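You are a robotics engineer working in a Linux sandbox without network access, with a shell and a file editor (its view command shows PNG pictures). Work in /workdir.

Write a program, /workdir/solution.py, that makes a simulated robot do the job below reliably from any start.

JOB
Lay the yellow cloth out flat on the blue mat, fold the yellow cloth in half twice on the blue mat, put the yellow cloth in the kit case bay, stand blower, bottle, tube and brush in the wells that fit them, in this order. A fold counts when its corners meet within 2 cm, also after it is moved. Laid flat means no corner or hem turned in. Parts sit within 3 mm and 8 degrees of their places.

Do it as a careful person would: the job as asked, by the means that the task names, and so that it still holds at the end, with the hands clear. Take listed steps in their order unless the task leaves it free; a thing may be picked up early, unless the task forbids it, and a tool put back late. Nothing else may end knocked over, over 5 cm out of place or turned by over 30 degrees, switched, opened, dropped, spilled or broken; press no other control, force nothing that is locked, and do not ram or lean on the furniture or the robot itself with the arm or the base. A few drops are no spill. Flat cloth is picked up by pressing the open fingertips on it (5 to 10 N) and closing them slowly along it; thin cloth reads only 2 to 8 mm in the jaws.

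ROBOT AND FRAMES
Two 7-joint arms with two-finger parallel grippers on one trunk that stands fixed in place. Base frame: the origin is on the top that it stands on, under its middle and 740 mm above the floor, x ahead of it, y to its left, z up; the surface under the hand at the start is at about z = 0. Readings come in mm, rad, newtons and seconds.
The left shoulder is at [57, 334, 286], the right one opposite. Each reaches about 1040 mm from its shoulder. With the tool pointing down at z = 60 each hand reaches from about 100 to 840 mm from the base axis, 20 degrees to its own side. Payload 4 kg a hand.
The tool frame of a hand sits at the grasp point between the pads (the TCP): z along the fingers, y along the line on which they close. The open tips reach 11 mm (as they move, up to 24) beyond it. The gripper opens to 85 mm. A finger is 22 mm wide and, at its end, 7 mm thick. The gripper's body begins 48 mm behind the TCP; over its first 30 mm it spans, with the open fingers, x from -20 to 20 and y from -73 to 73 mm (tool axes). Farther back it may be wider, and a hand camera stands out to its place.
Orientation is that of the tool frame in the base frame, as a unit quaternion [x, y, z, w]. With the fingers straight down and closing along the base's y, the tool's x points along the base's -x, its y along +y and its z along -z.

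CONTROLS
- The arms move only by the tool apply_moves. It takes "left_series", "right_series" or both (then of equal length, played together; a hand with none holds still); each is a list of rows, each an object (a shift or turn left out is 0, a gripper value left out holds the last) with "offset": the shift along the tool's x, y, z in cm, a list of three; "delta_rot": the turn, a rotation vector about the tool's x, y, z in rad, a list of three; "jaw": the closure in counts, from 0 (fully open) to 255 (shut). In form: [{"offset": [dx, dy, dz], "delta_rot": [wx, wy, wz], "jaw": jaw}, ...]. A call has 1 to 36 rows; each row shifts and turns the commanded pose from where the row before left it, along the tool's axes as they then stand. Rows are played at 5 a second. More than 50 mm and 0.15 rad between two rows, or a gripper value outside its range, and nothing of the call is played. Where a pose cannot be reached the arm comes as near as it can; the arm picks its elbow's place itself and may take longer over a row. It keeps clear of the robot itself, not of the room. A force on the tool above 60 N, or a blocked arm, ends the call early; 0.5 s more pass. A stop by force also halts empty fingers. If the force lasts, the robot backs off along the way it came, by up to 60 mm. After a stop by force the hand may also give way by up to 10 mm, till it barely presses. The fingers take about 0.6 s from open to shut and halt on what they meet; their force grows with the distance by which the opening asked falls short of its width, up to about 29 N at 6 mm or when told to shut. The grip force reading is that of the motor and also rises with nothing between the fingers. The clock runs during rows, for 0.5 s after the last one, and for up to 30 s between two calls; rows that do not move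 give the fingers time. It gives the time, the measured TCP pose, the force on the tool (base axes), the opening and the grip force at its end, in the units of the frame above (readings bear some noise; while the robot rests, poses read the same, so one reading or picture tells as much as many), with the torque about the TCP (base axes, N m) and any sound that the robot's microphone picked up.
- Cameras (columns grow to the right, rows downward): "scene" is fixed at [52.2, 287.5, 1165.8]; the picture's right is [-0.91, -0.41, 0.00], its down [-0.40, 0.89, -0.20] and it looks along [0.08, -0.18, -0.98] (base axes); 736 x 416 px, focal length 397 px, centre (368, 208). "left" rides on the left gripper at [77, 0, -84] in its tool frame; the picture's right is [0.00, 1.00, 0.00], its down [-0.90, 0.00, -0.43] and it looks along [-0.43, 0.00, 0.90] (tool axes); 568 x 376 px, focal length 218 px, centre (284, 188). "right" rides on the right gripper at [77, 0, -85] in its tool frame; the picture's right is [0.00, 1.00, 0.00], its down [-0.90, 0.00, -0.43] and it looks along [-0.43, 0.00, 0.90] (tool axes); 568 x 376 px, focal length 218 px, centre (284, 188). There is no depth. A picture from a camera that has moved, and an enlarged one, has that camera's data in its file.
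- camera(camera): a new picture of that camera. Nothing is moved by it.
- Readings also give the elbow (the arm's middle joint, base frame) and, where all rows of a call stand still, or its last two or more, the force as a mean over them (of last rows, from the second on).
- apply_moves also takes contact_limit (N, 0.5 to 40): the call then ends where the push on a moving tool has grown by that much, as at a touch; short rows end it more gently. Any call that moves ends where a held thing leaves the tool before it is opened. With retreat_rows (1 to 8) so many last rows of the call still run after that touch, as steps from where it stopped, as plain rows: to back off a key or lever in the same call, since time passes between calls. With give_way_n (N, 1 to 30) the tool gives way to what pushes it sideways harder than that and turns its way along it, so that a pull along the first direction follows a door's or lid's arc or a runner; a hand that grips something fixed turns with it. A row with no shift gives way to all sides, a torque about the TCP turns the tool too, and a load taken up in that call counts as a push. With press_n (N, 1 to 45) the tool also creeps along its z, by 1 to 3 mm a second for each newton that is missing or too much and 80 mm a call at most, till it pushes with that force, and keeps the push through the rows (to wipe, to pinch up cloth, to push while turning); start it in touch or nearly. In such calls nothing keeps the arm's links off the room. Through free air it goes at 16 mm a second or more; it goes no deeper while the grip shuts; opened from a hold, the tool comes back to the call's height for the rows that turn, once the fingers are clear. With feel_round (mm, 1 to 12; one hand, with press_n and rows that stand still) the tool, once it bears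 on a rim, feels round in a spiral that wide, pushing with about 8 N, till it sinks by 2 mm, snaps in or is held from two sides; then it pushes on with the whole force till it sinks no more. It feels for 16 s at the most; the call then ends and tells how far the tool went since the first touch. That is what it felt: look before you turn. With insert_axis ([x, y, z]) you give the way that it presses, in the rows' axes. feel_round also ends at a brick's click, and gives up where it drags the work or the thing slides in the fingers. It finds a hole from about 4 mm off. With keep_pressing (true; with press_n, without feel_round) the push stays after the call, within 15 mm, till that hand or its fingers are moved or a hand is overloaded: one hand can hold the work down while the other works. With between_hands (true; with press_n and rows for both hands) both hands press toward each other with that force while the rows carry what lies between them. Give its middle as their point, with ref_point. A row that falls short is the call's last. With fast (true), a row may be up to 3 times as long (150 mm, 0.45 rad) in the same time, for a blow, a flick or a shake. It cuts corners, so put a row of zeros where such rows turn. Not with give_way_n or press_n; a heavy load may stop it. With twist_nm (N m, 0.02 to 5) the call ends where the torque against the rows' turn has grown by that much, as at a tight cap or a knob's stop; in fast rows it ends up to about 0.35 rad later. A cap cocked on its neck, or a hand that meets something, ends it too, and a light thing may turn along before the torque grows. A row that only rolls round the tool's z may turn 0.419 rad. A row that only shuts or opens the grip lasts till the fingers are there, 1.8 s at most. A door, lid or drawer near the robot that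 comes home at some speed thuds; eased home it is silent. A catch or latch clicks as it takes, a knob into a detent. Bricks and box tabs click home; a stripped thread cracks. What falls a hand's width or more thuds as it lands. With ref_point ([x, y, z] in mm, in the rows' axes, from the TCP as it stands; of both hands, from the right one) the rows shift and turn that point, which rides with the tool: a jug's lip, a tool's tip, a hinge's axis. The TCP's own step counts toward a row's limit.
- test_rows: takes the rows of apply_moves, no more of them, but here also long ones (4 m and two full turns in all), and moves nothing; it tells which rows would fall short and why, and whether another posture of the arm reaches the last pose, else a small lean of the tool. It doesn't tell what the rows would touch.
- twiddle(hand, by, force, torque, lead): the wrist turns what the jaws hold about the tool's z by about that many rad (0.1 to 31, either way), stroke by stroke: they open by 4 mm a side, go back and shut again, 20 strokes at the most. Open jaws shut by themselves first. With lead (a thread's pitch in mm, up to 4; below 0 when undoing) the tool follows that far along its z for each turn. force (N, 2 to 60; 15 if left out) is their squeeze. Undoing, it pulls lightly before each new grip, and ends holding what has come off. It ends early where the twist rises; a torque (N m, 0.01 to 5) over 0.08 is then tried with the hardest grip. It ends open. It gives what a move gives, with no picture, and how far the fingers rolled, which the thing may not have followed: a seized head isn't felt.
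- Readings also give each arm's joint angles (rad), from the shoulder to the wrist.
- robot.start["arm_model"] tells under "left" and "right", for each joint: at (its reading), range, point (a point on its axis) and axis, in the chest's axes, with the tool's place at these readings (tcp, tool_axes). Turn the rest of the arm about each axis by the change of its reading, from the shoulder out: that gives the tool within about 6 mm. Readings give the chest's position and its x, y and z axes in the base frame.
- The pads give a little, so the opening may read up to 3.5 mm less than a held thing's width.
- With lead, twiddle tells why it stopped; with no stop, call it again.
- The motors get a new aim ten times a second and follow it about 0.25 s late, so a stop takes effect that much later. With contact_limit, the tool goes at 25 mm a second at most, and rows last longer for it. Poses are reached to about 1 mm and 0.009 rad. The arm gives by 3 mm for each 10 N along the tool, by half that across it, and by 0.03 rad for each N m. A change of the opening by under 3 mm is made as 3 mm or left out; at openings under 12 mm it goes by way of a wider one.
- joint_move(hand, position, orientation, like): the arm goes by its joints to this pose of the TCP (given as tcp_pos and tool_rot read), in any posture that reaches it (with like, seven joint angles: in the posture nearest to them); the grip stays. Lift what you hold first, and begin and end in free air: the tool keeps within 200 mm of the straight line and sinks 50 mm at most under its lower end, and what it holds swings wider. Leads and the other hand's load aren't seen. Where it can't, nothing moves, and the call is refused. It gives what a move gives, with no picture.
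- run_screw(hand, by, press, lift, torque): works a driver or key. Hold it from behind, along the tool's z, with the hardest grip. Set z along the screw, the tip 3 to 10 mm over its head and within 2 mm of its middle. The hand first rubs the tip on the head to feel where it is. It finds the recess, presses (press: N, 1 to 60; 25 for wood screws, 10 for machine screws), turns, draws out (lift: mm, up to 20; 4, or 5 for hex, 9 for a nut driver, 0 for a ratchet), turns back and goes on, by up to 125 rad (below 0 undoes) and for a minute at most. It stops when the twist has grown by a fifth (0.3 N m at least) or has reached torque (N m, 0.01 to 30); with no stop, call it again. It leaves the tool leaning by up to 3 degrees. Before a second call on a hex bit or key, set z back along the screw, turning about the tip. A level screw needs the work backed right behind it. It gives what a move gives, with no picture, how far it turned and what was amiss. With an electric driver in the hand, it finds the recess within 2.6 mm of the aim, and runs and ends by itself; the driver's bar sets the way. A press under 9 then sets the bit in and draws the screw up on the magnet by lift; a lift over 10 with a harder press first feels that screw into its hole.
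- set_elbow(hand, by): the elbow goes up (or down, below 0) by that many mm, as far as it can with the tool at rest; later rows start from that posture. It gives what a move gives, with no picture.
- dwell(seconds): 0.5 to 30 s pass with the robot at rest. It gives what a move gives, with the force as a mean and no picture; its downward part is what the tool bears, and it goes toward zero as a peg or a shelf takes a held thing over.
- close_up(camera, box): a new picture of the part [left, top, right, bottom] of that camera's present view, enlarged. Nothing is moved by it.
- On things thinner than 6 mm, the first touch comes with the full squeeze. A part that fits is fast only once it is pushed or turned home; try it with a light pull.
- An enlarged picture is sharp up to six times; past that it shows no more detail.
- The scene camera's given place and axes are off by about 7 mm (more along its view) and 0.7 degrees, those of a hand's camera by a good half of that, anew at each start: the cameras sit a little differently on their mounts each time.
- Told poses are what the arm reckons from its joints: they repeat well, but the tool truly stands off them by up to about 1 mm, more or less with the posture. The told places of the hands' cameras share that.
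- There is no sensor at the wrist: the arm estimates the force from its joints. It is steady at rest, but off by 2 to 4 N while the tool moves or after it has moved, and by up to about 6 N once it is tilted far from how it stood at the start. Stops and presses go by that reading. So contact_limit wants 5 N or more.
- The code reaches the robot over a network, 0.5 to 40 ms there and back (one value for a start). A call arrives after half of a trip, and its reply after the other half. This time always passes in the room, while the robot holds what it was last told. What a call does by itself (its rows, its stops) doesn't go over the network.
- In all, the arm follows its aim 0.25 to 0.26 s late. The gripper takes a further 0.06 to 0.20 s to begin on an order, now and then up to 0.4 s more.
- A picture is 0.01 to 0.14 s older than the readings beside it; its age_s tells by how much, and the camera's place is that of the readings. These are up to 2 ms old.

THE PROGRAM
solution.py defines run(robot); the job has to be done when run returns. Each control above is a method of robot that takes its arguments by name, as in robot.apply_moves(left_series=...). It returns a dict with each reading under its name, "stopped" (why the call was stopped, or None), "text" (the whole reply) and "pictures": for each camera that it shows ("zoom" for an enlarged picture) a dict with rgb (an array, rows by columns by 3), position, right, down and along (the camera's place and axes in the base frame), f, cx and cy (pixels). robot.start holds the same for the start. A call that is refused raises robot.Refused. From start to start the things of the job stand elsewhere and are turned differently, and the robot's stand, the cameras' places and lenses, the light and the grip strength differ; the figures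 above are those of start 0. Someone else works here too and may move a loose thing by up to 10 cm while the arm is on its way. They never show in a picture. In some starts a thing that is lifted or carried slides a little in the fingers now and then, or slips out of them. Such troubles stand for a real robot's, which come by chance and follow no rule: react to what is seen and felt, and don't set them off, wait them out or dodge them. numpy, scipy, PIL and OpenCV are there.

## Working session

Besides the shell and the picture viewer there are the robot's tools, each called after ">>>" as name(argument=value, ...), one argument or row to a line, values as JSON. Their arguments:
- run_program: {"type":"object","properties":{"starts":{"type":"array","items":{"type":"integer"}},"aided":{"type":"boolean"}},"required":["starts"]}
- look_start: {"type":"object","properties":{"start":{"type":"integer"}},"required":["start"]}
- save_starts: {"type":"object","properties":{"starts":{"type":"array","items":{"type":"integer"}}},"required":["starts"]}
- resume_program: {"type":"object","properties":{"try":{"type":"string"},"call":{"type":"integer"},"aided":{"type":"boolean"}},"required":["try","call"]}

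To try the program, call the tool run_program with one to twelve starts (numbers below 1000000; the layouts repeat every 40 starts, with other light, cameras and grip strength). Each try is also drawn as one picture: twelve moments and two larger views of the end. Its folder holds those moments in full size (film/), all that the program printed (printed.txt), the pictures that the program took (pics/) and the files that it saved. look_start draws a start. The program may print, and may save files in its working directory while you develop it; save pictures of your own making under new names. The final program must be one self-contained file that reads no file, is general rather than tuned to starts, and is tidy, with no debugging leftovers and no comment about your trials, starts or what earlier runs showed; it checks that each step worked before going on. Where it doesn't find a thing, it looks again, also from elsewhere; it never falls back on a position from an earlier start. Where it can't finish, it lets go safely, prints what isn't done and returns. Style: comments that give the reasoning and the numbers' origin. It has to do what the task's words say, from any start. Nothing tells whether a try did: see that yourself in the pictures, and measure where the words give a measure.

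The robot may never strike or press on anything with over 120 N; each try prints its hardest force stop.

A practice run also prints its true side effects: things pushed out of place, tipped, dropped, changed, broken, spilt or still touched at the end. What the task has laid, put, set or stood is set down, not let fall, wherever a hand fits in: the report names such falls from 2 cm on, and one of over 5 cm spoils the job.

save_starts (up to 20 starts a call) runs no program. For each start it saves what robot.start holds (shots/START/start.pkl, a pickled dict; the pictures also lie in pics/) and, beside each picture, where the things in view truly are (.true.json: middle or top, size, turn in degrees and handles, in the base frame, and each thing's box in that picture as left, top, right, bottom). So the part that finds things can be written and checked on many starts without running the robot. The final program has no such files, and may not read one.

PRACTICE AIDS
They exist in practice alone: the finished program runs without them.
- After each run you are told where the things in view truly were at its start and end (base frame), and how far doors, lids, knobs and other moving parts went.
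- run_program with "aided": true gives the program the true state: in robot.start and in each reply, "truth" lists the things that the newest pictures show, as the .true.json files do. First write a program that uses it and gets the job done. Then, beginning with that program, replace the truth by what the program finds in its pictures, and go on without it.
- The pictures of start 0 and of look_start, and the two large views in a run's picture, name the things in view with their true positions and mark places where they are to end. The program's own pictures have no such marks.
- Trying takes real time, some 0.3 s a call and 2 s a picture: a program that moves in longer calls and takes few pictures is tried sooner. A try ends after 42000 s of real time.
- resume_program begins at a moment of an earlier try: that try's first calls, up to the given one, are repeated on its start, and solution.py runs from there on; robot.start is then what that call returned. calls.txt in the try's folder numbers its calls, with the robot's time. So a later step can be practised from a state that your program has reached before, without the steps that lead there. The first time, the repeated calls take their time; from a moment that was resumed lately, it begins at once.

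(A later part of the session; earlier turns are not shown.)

View /workdir/pics/a.png

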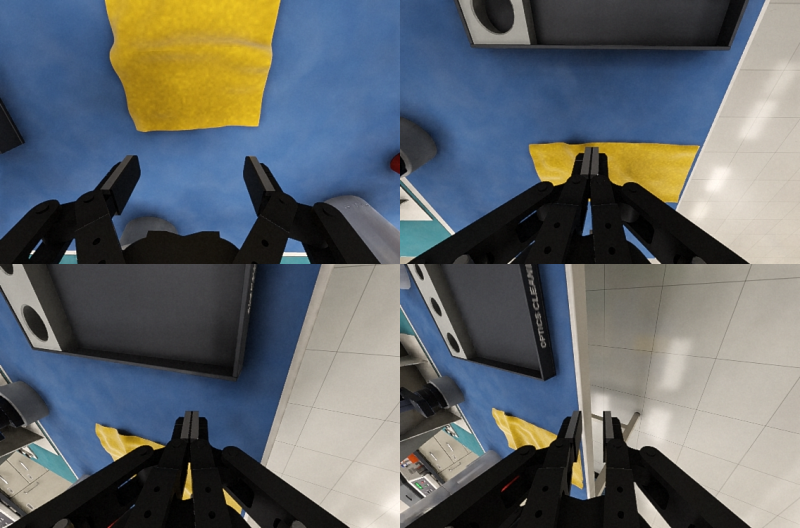

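```bash
cd /workdir; ls; wc -l dev/*.py | tail -60
```

```text
__pycache__
dev
lg
ll
mk
mont.py
pics
pl
runs
shots
solution.py
start0
summ.py
sv
     8 dev/e16.py
     8 dev/e17.py
    15 dev/e18.py
    17 dev/e19.py
    27 dev/e2.py
    33 dev/e20.py
    22 dev/e21.py
    25 dev/e22.py
    14 dev/e23.py
     6 dev/e24.py
    20 dev/e25.py
    24 dev/e26.py
    51 dev/e27.py
    55 dev/e28.py
    54 dev/e29.py
    29 dev/e3.py
    40 dev/e4.py
    38 dev/e5.py
    11 dev/e6.py
    20 dev/e7.py
    25 dev/e8.py
    12 dev/e9.py
     8 dev/ed.py
    25 dev/fake.py
    10 dev/full.py
    80 dev/hang.py
    87 dev/lib0.py
    64 dev/lib1.py
    40 dev/lib2.py
    26 dev/lib3.py
    32 dev/off.py
   199 dev/outline.py
   408 dev/parts.py
    17 dev/probe.py
    90 dev/spy.py
   135 dev/survey.py
    13 dev/t1.py
    20 dev/t10.py
    27 dev/t11.py
    17 dev/t12.py
    25 dev/t13.py
    44 dev/t14.py
    13 dev/t15.py
     4 dev/t16.py
    16 dev/t17.py
    19 dev/t18.py
    10 dev/t19.py
    19 dev/t2.py
     5 dev/t20.py
    17 dev/t21.py
    17 dev/t22.py
     9 dev/t3.py
    22 dev/t4.py
    27 dev/t5.py
    17 dev/t6.py
     8 dev/t7.py
    15 dev/t8.py
    14 dev/t9.py
   444 dev/vision.py
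  5343 total
```

```bash
cd /workdir; cat dev/core.py; cat mk; cat pl; cat sv; cat ll; cat dev/lib3.py; cat dev/spy.py
```

```text
from dataclasses import dataclass, replace
from functools import cached_property
import itertools
import re

import cv2
import numpy as np
from scipy import ndimage
from scipy.optimize import least_squares
from scipy.spatial.distance import cdist
from scipy.spatial.transform import Rotation

# Lengths are in mm and angles in degrees, in the base frame, unless a name says otherwise.

HANDS = ("left", "right")
SIDE = {"left": 1, "right": -1}
OTHER = {"left": "right", "right": "left"}
UP = np.array([0.0, 0.0, 1.0])
TOOL_DOWN = np.diag([-1.0, 1.0, -1.0])
JAW_MAX, HALF_FINGER = 85.0, 11.0
ROW_S, ROW_RAD, CALL_ROWS = 0.2, 0.14, 36  # apply_moves' row time and limits, the turn with a margin
FULL_SPEED = 240.0                         # mm/s: 48 of the 50 mm allowed in a row

# From arm_model: the wrist lies 310 behind the TCP; with these links and the elbow's
# stop at 145 degrees it can be 243 to 735 from the shoulder. A margin is kept at both ends.
SHOULDER = {hand: np.array([60.0, 330.0 * SIDE[hand], 286.0]) for hand in HANDS}
UPPER_ARM, FOREARM, WRIST_BACK = 421.0, 314.0, 310.0
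WRIST_NEAR, WRIST_FAR = 256.0, 712.0
WRIST_BEND, WRIST_ROLL = 110.0, 165.0  # the last two joints stop at 117 and 175


class Trouble(Exception):
    """A step did not work; the message says what was seen or felt."""


def unit(vector):
    return np.asarray(vector, float) / max(np.linalg.norm(vector), 1e-9)


def heading(angle):
    return np.array([np.cos(np.radians(angle)), np.sin(np.radians(angle))])


def bearing(vector):
    return float(np.degrees(np.arctan2(vector[1], vector[0])))


def wrap(angle):
    return (angle + 180.0) % 360.0 - 180.0


def left_of(vector):
    return np.array([-vector[1], vector[0]])


def at_height(xy, z):
    xy = np.asarray(xy, float)[..., :2]
    return np.concatenate([xy, np.full(xy.shape[:-1] + (1,), float(z))], axis=-1)


def tip_reach(opening):
    """How far the tips stand beyond the TCP: an arc through the stated 11 (open) and 24 (shut)."""
    return 24.4 - 57.0 + np.sqrt(57.0 ** 2 - (opening / 2 - 5.0) ** 2)


# ---------------------------------------------------------------- moving the arms


@dataclass(frozen=True, eq=False)
class Pose:
    """A hand's pose. At yaw 0 it closes along y, with its camera toward the robot; yaw is not
    wrapped, so that a turn never crosses the wrist's stop. lean points where the wrist leans to."""
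    pos: np.ndarray
    yaw: float
    lean: np.ndarray = (0.0, 0.0)

    def __post_init__(self):
        object.__setattr__(self, "pos", np.array(self.pos, float))
        object.__setattr__(self, "lean", np.array(self.lean, float))

    @cached_property
    def axes(self):
        lean = Rotation.from_rotvec([-self.lean[1], self.lean[0], 0.0], degrees=True)
        return (lean * Rotation.from_euler("z", self.yaw, degrees=True)).as_matrix() @ TOOL_DOWN

    @property
    def wrist(self):
        return self.pos - WRIST_BACK * self.axes[:, 2]

    def moved(self, shift):
        return replace(self, pos=self.pos + shift)

    def raised(self, by):
        return self.moved([0.0, 0.0, by])

    def toward(self, other, share):
        return Pose(self.pos + share * (other.pos - self.pos), self.yaw + share * (other.yaw - self.yaw),
                    self.lean + share * (other.lean - self.lean))


def tilted(pos, yaw, tilt):
    """A pose tilted about the closing line, with the camera on the upper side."""
    return Pose(pos, yaw, tilt * heading(yaw))


def middle_yaw(hand, pose):
    """The yaw at which the last joint is at zero: the camera then faces away from the shoulder."""
    return bearing(pose.wrist - SHOULDER[hand]) + 180.0 * SIDE[hand]


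def unwound(hand, pose):
    """The same pose, its yaw counted within the wrist's range."""
    middle = middle_yaw(hand, pose)
    return replace(pose, yaw=middle + wrap(pose.yaw - middle))


def forearm(hand, pose):
    """The direction from the elbow, in its highest place, to the wrist."""
    reach = pose.wrist - SHOULDER[hand]
    span = np.linalg.norm(reach)
    share = np.clip((span ** 2 + FOREARM ** 2 - UPPER_ARM ** 2) / (2 * span * FOREARM), -1, 1)
    return share * reach / span - np.sqrt(1 - share ** 2) * unit(UP - reach * reach[2] / span ** 2)


def plain_posture(hand, pose):
    """The seven joint angles at which the arm takes this pose within one upright plane."""
    azimuth, lower, tool = bearing(pose.wrist - SHOULDER[hand]), forearm(hand, pose), pose.axes[:, 2]
    upper, hinge = unit(pose.wrist - FOREARM * lower - SHOULDER[hand]), at_height(heading(azimuth + 90), 0)

    def angle(first, second, axis):
        return np.degrees(np.arctan2(np.linalg.det([first, second, axis]), first @ second))

    bend, roll = unit(np.cross(lower, tool)), middle_yaw(hand, pose) - pose.yaw
    roll += wrap(angle(bend, -pose.axes[:, 1], tool) - roll)
    return np.array([-SIDE[hand] * azimuth, angle(UP, upper, hinge), 0, angle(upper, lower, hinge),
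                     SIDE[hand] * angle(hinge, bend, lower), angle(lower, tool, bend), SIDE[hand] * roll])


def in_reach(hand, pose, roll=WRIST_ROLL):
    """Whether the arm takes this pose in its plain posture, with all joints well within their ranges."""
    return (WRIST_NEAR < np.linalg.norm(pose.wrist - SHOULDER[hand]) < WRIST_FAR
            and bool(np.all(np.abs(plain_posture(hand, pose)[5:]) < (WRIST_BEND, roll))))


def row_between(old, new):
    return {"offset": (old.axes.T @ (new.pos - old.pos) / 10).tolist(),
            "delta_rot": Rotation.from_matrix(old.axes.T @ new.axes).as_rotvec().tolist()}


def hand_balls(pose, opening):
    """The hand and wrist as balls (middles, radii), measured in the other hand's pictures."""
    finger = [(x, side * (opening / 2 + 3.5), tip_reach(opening) - back, 5.5)
              for x in (-6, 6) for back in (5.5, 15, 25, 35) for side in (-1, 1)]
    links = [(0, side * y, z, radius) for side in (-1, 1)
             for y, z, radius in ((opening / 2 + 14, -20, 17), (opening / 4 + 30, -45, 21), (46, -68, 23))]
    body = [(0, 0, -70, 32), (0, 0, -110, 42), (82, 0, -98, 22), (50, 0, -100, 24), (-34, 0, -98, 27),
            (52, 25, -148, 33), (52, -25, -148, 33)] + [(0, 0, z, 52) for z in range(-160, -320, -50)]
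    balls = np.array(finger + links + body, float)
    return pose.pos + balls[:, :3] @ pose.axes.T, balls[:, 3]


def gap_between(first, second):
    """The least gap between two sets of balls."""
    return float(np.min(cdist(first[0], second[0]) - first[1][:, None] - second[1]))


def hands_gap(poses, opening):
    """The gap between the hands. The robot itself holds their points 178 behind the TCP about 131 apart."""
    wrists = [poses[hand].pos - 178 * poses[hand].axes[:, 2] for hand in HANDS]
    return min(np.linalg.norm(wrists[0] - wrists[1]) - 133,
               gap_between(*(hand_balls(poses[hand], opening) for hand in HANDS)))


def arms_gap(poses):
    """The gap between the forearms, which the robot keeps about 140 apart."""
    left, right = (poses[hand].wrist - np.linspace(0, FOREARM, 9)[:, None] * forearm(hand, poses[hand]) for hand in HANDS)
    return cdist(left, right).min() - 140


def along_way(first, last, pitch=40.0):
    """Both hands' poses along a straight stretch, about pitch mm (or half as many degrees) apart."""
    length = max(max(np.linalg.norm(last[hand].pos - first[hand].pos), 2 * abs(last[hand].yaw - first[hand].yaw))
                 for hand in last)
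    return [{**first, **{hand: first[hand].toward(last[hand], share) for hand in last}}
            for share in np.linspace(0, 1, int(length / pitch) + 2)[1:]]


@dataclass
class Step:
    """One straight stretch for one or both hands; the jaws go evenly to their new opening."""
    poses: dict = None
    jaws: dict = None
    speed: float = FULL_SPEED
    rows: int = 1


class Arms:
    """Turns absolute poses into apply_moves' relative rows and keeps the newest readings."""

    def __init__(self, robot):
        self.robot = robot
        self.readings = dict(robot.start)
        self.aim, self.jaw = {}, {}
        for hand in HANDS:
            self.aim[hand] = self.first_pose(hand)
            self.jaw[hand] = self.width(hand)

    def first_pose(self, hand):
        pose = self.measured(hand, 0.0)
        last_joint = np.degrees(self.readings[hand + "_joint angles"][6])
        return self.measured(hand, middle_yaw(hand, pose) - SIDE[hand] * last_joint)

    def measured(self, hand, near_yaw):
        axes = Rotation.from_quat(self.readings[hand + "_tool_rot"]).as_matrix()
        back = -axes[:, 2]
        lean = unit(back[:2]) * np.degrees(np.arctan2(np.linalg.norm(back[:2]), back[2]))
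        upright = Rotation.from_rotvec([lean[1], -lean[0], 0.0], degrees=True).as_matrix() @ axes
        yaw = near_yaw + wrap(bearing(-upright[:, 0]) - near_yaw)
        return Pose(self.readings[hand + "_tcp_pos"], yaw, lean)

    def pose(self, hand):
        return self.measured(hand, self.aim[hand].yaw)

    def width(self, hand):
        return self.readings[hand + "_width"]

    def force(self, hand):
        return np.array(self.readings[hand + "_ft_force"], float)

    def winding(self, hand):
        """How far the first and third joints have wound away from the plain posture."""
        off = np.degrees(self.readings[hand + "_joint angles"]) - plain_posture(hand, self.pose(hand))
        return np.abs(off[[0, 2]]).max()

    def unwind(self, hand):
        """Brings the arm back to its plain posture, if it can. The hand ends where it began."""
        pose = self.pose(hand)
        log('unwind', hand, round(self.winding(hand)))
        try:
            self.readings.update(self.robot.joint_move(
                hand=hand, position=pose.pos.tolist(), orientation=Rotation.from_matrix(pose.axes).as_quat().tolist(),
                like=np.radians(plain_posture(hand, pose)).tolist()))
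        except self.robot.Refused as refusal:
            print("The arm keeps its posture:", refusal)
        self.aim[hand] = self.pose(hand)

    def rows_for(self, steps, hands):
        """The rows of these steps, each with the aims and openings that it leads to."""
        aim, jaw, rows = dict(self.aim), dict(self.jaw), []
        for step in steps:
            first, first_jaw = dict(aim), dict(jaw)
            goal, count = {**aim, **(step.poses or {})}, step.rows
            for hand in hands:
                shift = np.linalg.norm(goal[hand].pos - aim[hand].pos)
                marks = [aim[hand].toward(goal[hand], share).axes for share in np.linspace(0, 1, 5)]
                turn = 4 * max(Rotation.from_matrix(a.T @ b).magnitude() for a, b in zip(marks, marks[1:]))
                count = max(count, int(np.ceil(shift / (step.speed * ROW_S))), int(np.ceil(turn / ROW_RAD)))
            for share in np.arange(1, count + 1) / count:
                row = {}
                for hand in hands:
                    new = first[hand].toward(goal[hand], share)
                    row[hand], aim[hand] = row_between(aim[hand], new), new
                    if hand in (step.jaws or {}):
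                        jaw[hand] = first_jaw[hand] + share * (step.jaws[hand] - first_jaw[hand])
                        row[hand]["jaw"] = int(np.clip(round(255 * (1 - jaw[hand] / JAW_MAX)), 0, 255))
                rows.append((row, dict(aim), dict(jaw)))
        return rows

    def move(self, *steps, **options):
        """Plays the steps. Returns why they ended early, or None."""
        hands = [hand for hand in HANDS if any(hand in {**(s.poses or {}), **(s.jaws or {})} for s in steps)]
        rows = self.rows_for(steps, hands)
        for first in range(0, len(rows), CALL_ROWS):
            part = rows[first:first + CALL_ROWS]
            series = {hand + "_series": [row[hand] for row, *_ in part] for hand in hands}
            reply = self.robot.apply_moves(**series, **options)
            self.readings.update(reply)
            short = next((line for line in reply["text"].splitlines() if "out of reach" in line), None)
            cause = reply["stopped"] or short
            last = re.search(r"row (\d+)", reply["text"]) if cause else None
            _, self.aim, self.jaw = part[min(int(last.group(1)), len(part)) - 1 if last else -1]
            # Rows add to the robot's own aim, which it resets at a stop or at a joint's end. The readings
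            # show that aim, except while the tool presses on something or the hands are held apart.
            apart = hands_gap(self.aim, max(self.jaw.values())) > 0
            for hand in hands:
                seen, aim = self.pose(hand), self.aim[hand]
                astray = (np.linalg.norm(seen.lean - aim.lean) > 1.5
                          or np.linalg.norm(seen.pos - aim.pos) > 1.5 and seen.pos[2] > 75)
                if DEBUG and not cause and (np.linalg.norm(seen.pos - aim.pos) > 4 or np.linalg.norm(seen.lean - aim.lean) > 1): log('OFF', hand, apart, R0(seen.pos - aim.pos, 1), R0(seen.lean - aim.lean, 1))
                if cause or "press_n" in options or astray and apart:
                    self.aim[hand] = seen
            if cause:
                return cause
        return None

    def go(self, *steps, **options):
        """Plays steps that have to run to their end."""
        cause = self.move(*steps, **options)
        if cause:
            raise Trouble(f"a move ended early: {cause}")

    def settle(self, *steps):
        """Plays steps that end in free air and rests there, so that pictures and readings agree."""
        self.go(*steps, Step(rows=2))
        for hand in steps[-1].poses:
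            self.aim[hand] = replace(self.aim[hand], pos=self.pose(hand).pos)

    def can_follow(self, way):
        """Asks the robot whether the hands can go through these poses from where they are."""
        aim, series = dict(self.aim), {hand: [] for hand in HANDS if any(hand in poses for poses in way)}
        for poses in way:
            first, goal = dict(aim), {**aim, **poses}
            count = int(max(abs(goal[hand].yaw - aim[hand].yaw) for hand in series) // 60) + 1
            for share, hand in itertools.product(np.arange(1, count + 1) / count, series):
                new = first[hand].toward(goal[hand], share)
                series[hand].append(row_between(aim[hand], new))
                aim[hand] = new
        try:
            text = self.robot.test_rows(**{hand + "_series": rows for hand, rows in series.items()})["text"]
        except self.robot.Refused:
            return False
        return "every row is in reach" in text and "fall short" not in text
#!/bin/bash
cd /workdir/dev; for f in "$@"; do cat $f.py; echo; echo; done > ../solution.py; python3 -m py_compile ../solution.py
#!/bin/bash
# pl RUN_start [from-pattern] [width]
sed -n "/${2:-.}/,\$p" /workdir/runs/$1/log.txt | grep -vE "look o|locate|unwind" | tr -d "'" | sed 's/PRINT Trying again/T/' | cut -c1-${3:-130}
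#!/bin/bash
cd /workdir; d=$(ls -d runs/*_start* | tail -1); ./pl ${d#runs/} . ${1:-150} | head -${2:-14}; python3 -c "
import cv2;im=cv2.imread('$d/side.png');cv2.imwrite('pics/a.png',im[im.max(axis=(1,2))>0])"
#!/bin/bash
cd /workdir; d=$(ls -d runs/*_start* | tail -1); grep -vE "look" $d/log.txt | cut -c1-${1:-170} | tr -d "'" ; python3 mont.py pics/a.png 3 340 $d/o0[1-6].png
def variant():
    import fcntl
    with open('/workdir/dev/state/queue','r+') as f:
        fcntl.flock(f,fcntl.LOCK_EX);L=f.read().strip().split('\n');f.seek(0);f.truncate();f.write('\n'.join(L[1:])+'\n')
    v=eval('dict('+L[0]+')');log('VARIANT',v,time.strftime('%X'));return v
SHOTS=[]
def shot(s,hand,box=None,w=500):
    v=s.eyes.look(hand,box) if box is not None else s.eyes.look(hand)
    im=v.picture['rgb'];im=cv2.resize(im,(w,w*376//568),interpolation=cv2.INTER_AREA)
    SHOTS.append(im);rows=[SHOTS[i:i+2]+[im*0]*(2-len(SHOTS[i:i+2])) for i in range(0,len(SHOTS),2)]
    cv2.imwrite('side.png',np.vstack([np.hstack(r) for r in rows])[...,::-1]);return v
def arc_pinch(c,poses,opening,slide=(0,0),to=0,step=5,depth=None):
    depth=PRESS if depth is None else depth
    P=lambda w:{h:p.moved(at_height(-np.asarray(slide)*w/opening,-(depth[h] if isinstance(depth,dict) else depth))+(tip_reach(0)-tip_reach(w))*p.axes[:,2]) for h,p in poses.items()}
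    a=c.arms;a.go(Step(shifted(P(opening),z=13),speed=120),Step(P(opening),speed=30),Step(rows=2))
    log('F',[R0(a.force(h)) for h in poses],[R0(a.readings[h+'_wrist_torque'],2) for h in poses],'z',R0([(a.pose(h).pos+tip_reach(opening)*a.pose(h).axes[:,2]-tips_of(poses[h]))[2] for h in poses],2),'lean',[R0(a.pose(h).lean-poses[h].lean,2) for h in poses])
    a.go(*(Step(P(w),dict.fromkeys(poses,w)) for w in np.linspace(opening,to,int((opening-to)/step)+1)[1:]),Step(rows=2),Step(shifted(P(to),z=7),speed=30),Step(rows=2))
    log('pinch',[a.width(h) for h in poses]);return {h:a.width(h) for h in poses}
def cached_look(c,key):
    f=f'/workdir/dev/state/outline_{key}.pkl'
    if os.path.exists(f):
        o=Outline.__new__(Outline);o.__dict__.update(pickle.load(open(f,'rb')));return o
    o=c.look();pickle.dump({k:getattr(o,k) for k in('mask','low','z','area','line','middle')},open(f,'wb'));return o
def both(s,tag,hands=HANDS):
    for h in hands: shot(s,h,w=400)
    SPY.peek();log(tag,SPY.cloth(),SPY.spreadof(),R0(tips_of(s.arms.pose('left'))),[s.arms.width(h) for h in HANDS])
import time,pickle,os,traceback,builtins
NAMES={'blower':'air blower','bottle':'lens fluid bottle','tube':'swab tube','brush':'lens brush'}
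ROUNDS=12;STOP=None;DEBUG=True
class Done(Exception): pass
class Spy:
    """dev wrapper: logs notable replies and keeps the truth"""
    def __init__(s,robot):
        global SPY;SPY=s
        s._r=robot;s.Refused=robot.Refused;s.start=dict(robot.start);s.truth={};s.clock=0;s.n=0;s.stages=[];s.troubles=[];s.k=0;s.pics=0
        s.resumed=s.start.get('clock',1)>0
        if s.resumed:
            s.start.update(s.dwell(seconds=.5))
            s.start['pictures']={c:s.camera(camera=c)['pictures'][c] for c in('scene','left','right')}
        s.note(s.start)
    def note(s,r):
        for t in r.get('truth') or []: s.truth[t['name']]=t
        s.clock=r.get('clock',s.clock)
    def __getattr__(s,k):
        f=getattr(s._r,k)
        def g(**kw):
            s.n+=1
            r=f(**kw);s.note(r)
            if k in('apply_moves','dwell','joint_move','set_elbow'):
                extra=[l[:170] for l in r['text'].split('\n') if not l.startswith(('left_','right_','chest','clock','left joints','right joints')) and 'changed by as much' not in l and 'so far' not in l]
                if extra: log('   !',extra)
            if k=='test_rows' and ('every row is in reach' not in r['text'] or 'fall short' in r['text']): log('   test:',r['text'][:260].replace('\n',' '))
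            return r
        return g
    def peek(s):
        if s.truth: s.camera(camera='scene')
    def cloth(s):
        t=s.truth.get('yellow cloth')
        return '' if t is None else f"{np.array(t['own_corners']).astype(int).tolist()} top {t['top_z']:.0f} open {t['lies_open']}".replace(', ',',')
    def spreadof(s):
        if 'yellow cloth' not in s.truth: return ''
        D=cdist(s.corners(),s.corners());pair=min(max(D[0,1],D[2,3]),max(D[0,3],D[1,2]))
        return f'MISS1 {pair:.0f}'*int(pair<80)+f' MISS2 {D.max():.0f}'*int(D.max()<140)
    def corners(s): return np.array(s.truth['yellow cloth']['own_corners'])
    def check_stop(s,c):
        if STOP and STOP(c): raise Done()
def log(*a):
    with open('log.txt','a') as f: builtins.print(f'#{SPY.n} {SPY.clock:.0f}s',*a,file=f)
def print(*a): log('PRINT',*a);SPY.troubles.append(' '.join(map(str,a)))
def R0(x,d=0): return str(np.round(np.array(x,float),d).tolist() if d else np.round(np.array(x,float)).astype(int).tolist()).replace(' ','')
def miss(t):
    u=SPY.truth.get(NAMES[t.name])
    return '' if u is None else 'err'+R0(t.point(t.height/2)-u['centre'],1)+(f"tilt{u['tilt']}" if u['tilt'] else '')
def true_hold(hold,pose): return miss(hold.thing(pose))
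def true_well(name,well):
    u=SPY.truth.get('kit case')
    return '' if u is None else R0(well-Case(np.array(u['centre'][:2]),u['yaw']-90).well(name),1)
def dump_hold(views,hold,pose):
    ims=[]
    for v in views:
        im=v.picture['rgb'].copy()
        for p in v.project(hold.thing(pose).rims.reshape(-1,3)): cv2.circle(im,tuple(int(x) for x in np.clip(p,-9999,9999)),0,(255,255,0),1)
        ims.append(cv2.resize(im,(426,282)))
    cv2.imwrite(f'hold{SPY.n:03d}.jpg',np.hstack(ims)[...,::-1])
def dump(o,c,scale=1.2):
    half=max(np.ptp(o.line,axis=0).max()/2+25,130);scale=240/half;mid=(o.line.min(0)+o.line.max(0))/2
    pts=grid(mid-half,mid+half,1/scale)[::-1,::-1];v=o.views[0];name=f'o{SPY.k:02d}';SPY.k+=1
    im=np.ascontiguousarray(np.dstack([v.sample(v.picture['rgb'][...,k],at_height(pts,o.z)) for k in range(3)]).astype(np.uint8))
    px=lambda p:tuple(int(round(v)) for v in((pts[0,0]-p[:2])*scale)[::-1])
    for p in o.line[::4]: cv2.circle(im,px(p),0,(255,255,255),1)
    for e,f in o.hems: cv2.line(im,px(e.start-5*e.inward),px(e.end-5*e.inward),(0,255,0),1)
    if 'yellow cloth' in SPY.truth:
        for q in SPY.corners(): cv2.circle(im,px(q),3,(255,0,255),1)
    cv2.putText(im,f'{o.area/9e4:.2f} #{SPY.n}',(3,44),0,.6,(255,255,255),1)
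    cv2.imwrite(name+'.png',im[...,::-1]);log('look',name)
    pickle.dump([(v.camera,dict(v.picture),SITE.eyes.mounts[v.camera]) for v in o.views]+[SPY.truth.get('yellow cloth')],open(name+'.pkl','wb'))
def key_of(r): return '/workdir/dev/state/%.3f.pkl'%r.start['pictures']['scene']['position'].sum()
def keep(s):
    pickle.dump((s.eyes.mounts,(s.case.centre,s.case.turn),s.far,s.right),open(key_of(s.robot),'wb'))
def site_for(r):
    global SITE
    SITE=s=Site(r)
    if r.resumed: s.eyes.mounts,c,s.far,s.right=pickle.load(open(key_of(r),'rb'));s.case=Case(*c)
    else: s.survey();keep(s)
    return s
NS=[0]
def dump_scan(grip,views):
    pickle.dump((grip,[(y,v.camera,dict(v.picture),SITE.eyes.mounts[v.camera]) for y,v in views.items()],SPY.truth.get('yellow cloth')),open(f'scan{NS[0]}.pkl','wb'));NS[0]+=1
def guarded(f):
    def run(robot):
        r=Spy(robot)
        try: f(r);end='ok'
        except Done: end='stop'
        except Exception as e: log('\n'.join(l[:160] for l in traceback.format_exc().split('\n') if '^^' not in l and '~~' not in l));end=repr(e)[:150]
        builtins.print(end,f'{r.clock:.0f}s stages',''.join(map(str,r.stages)),'troubles',len(r.troubles))
    return run
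```

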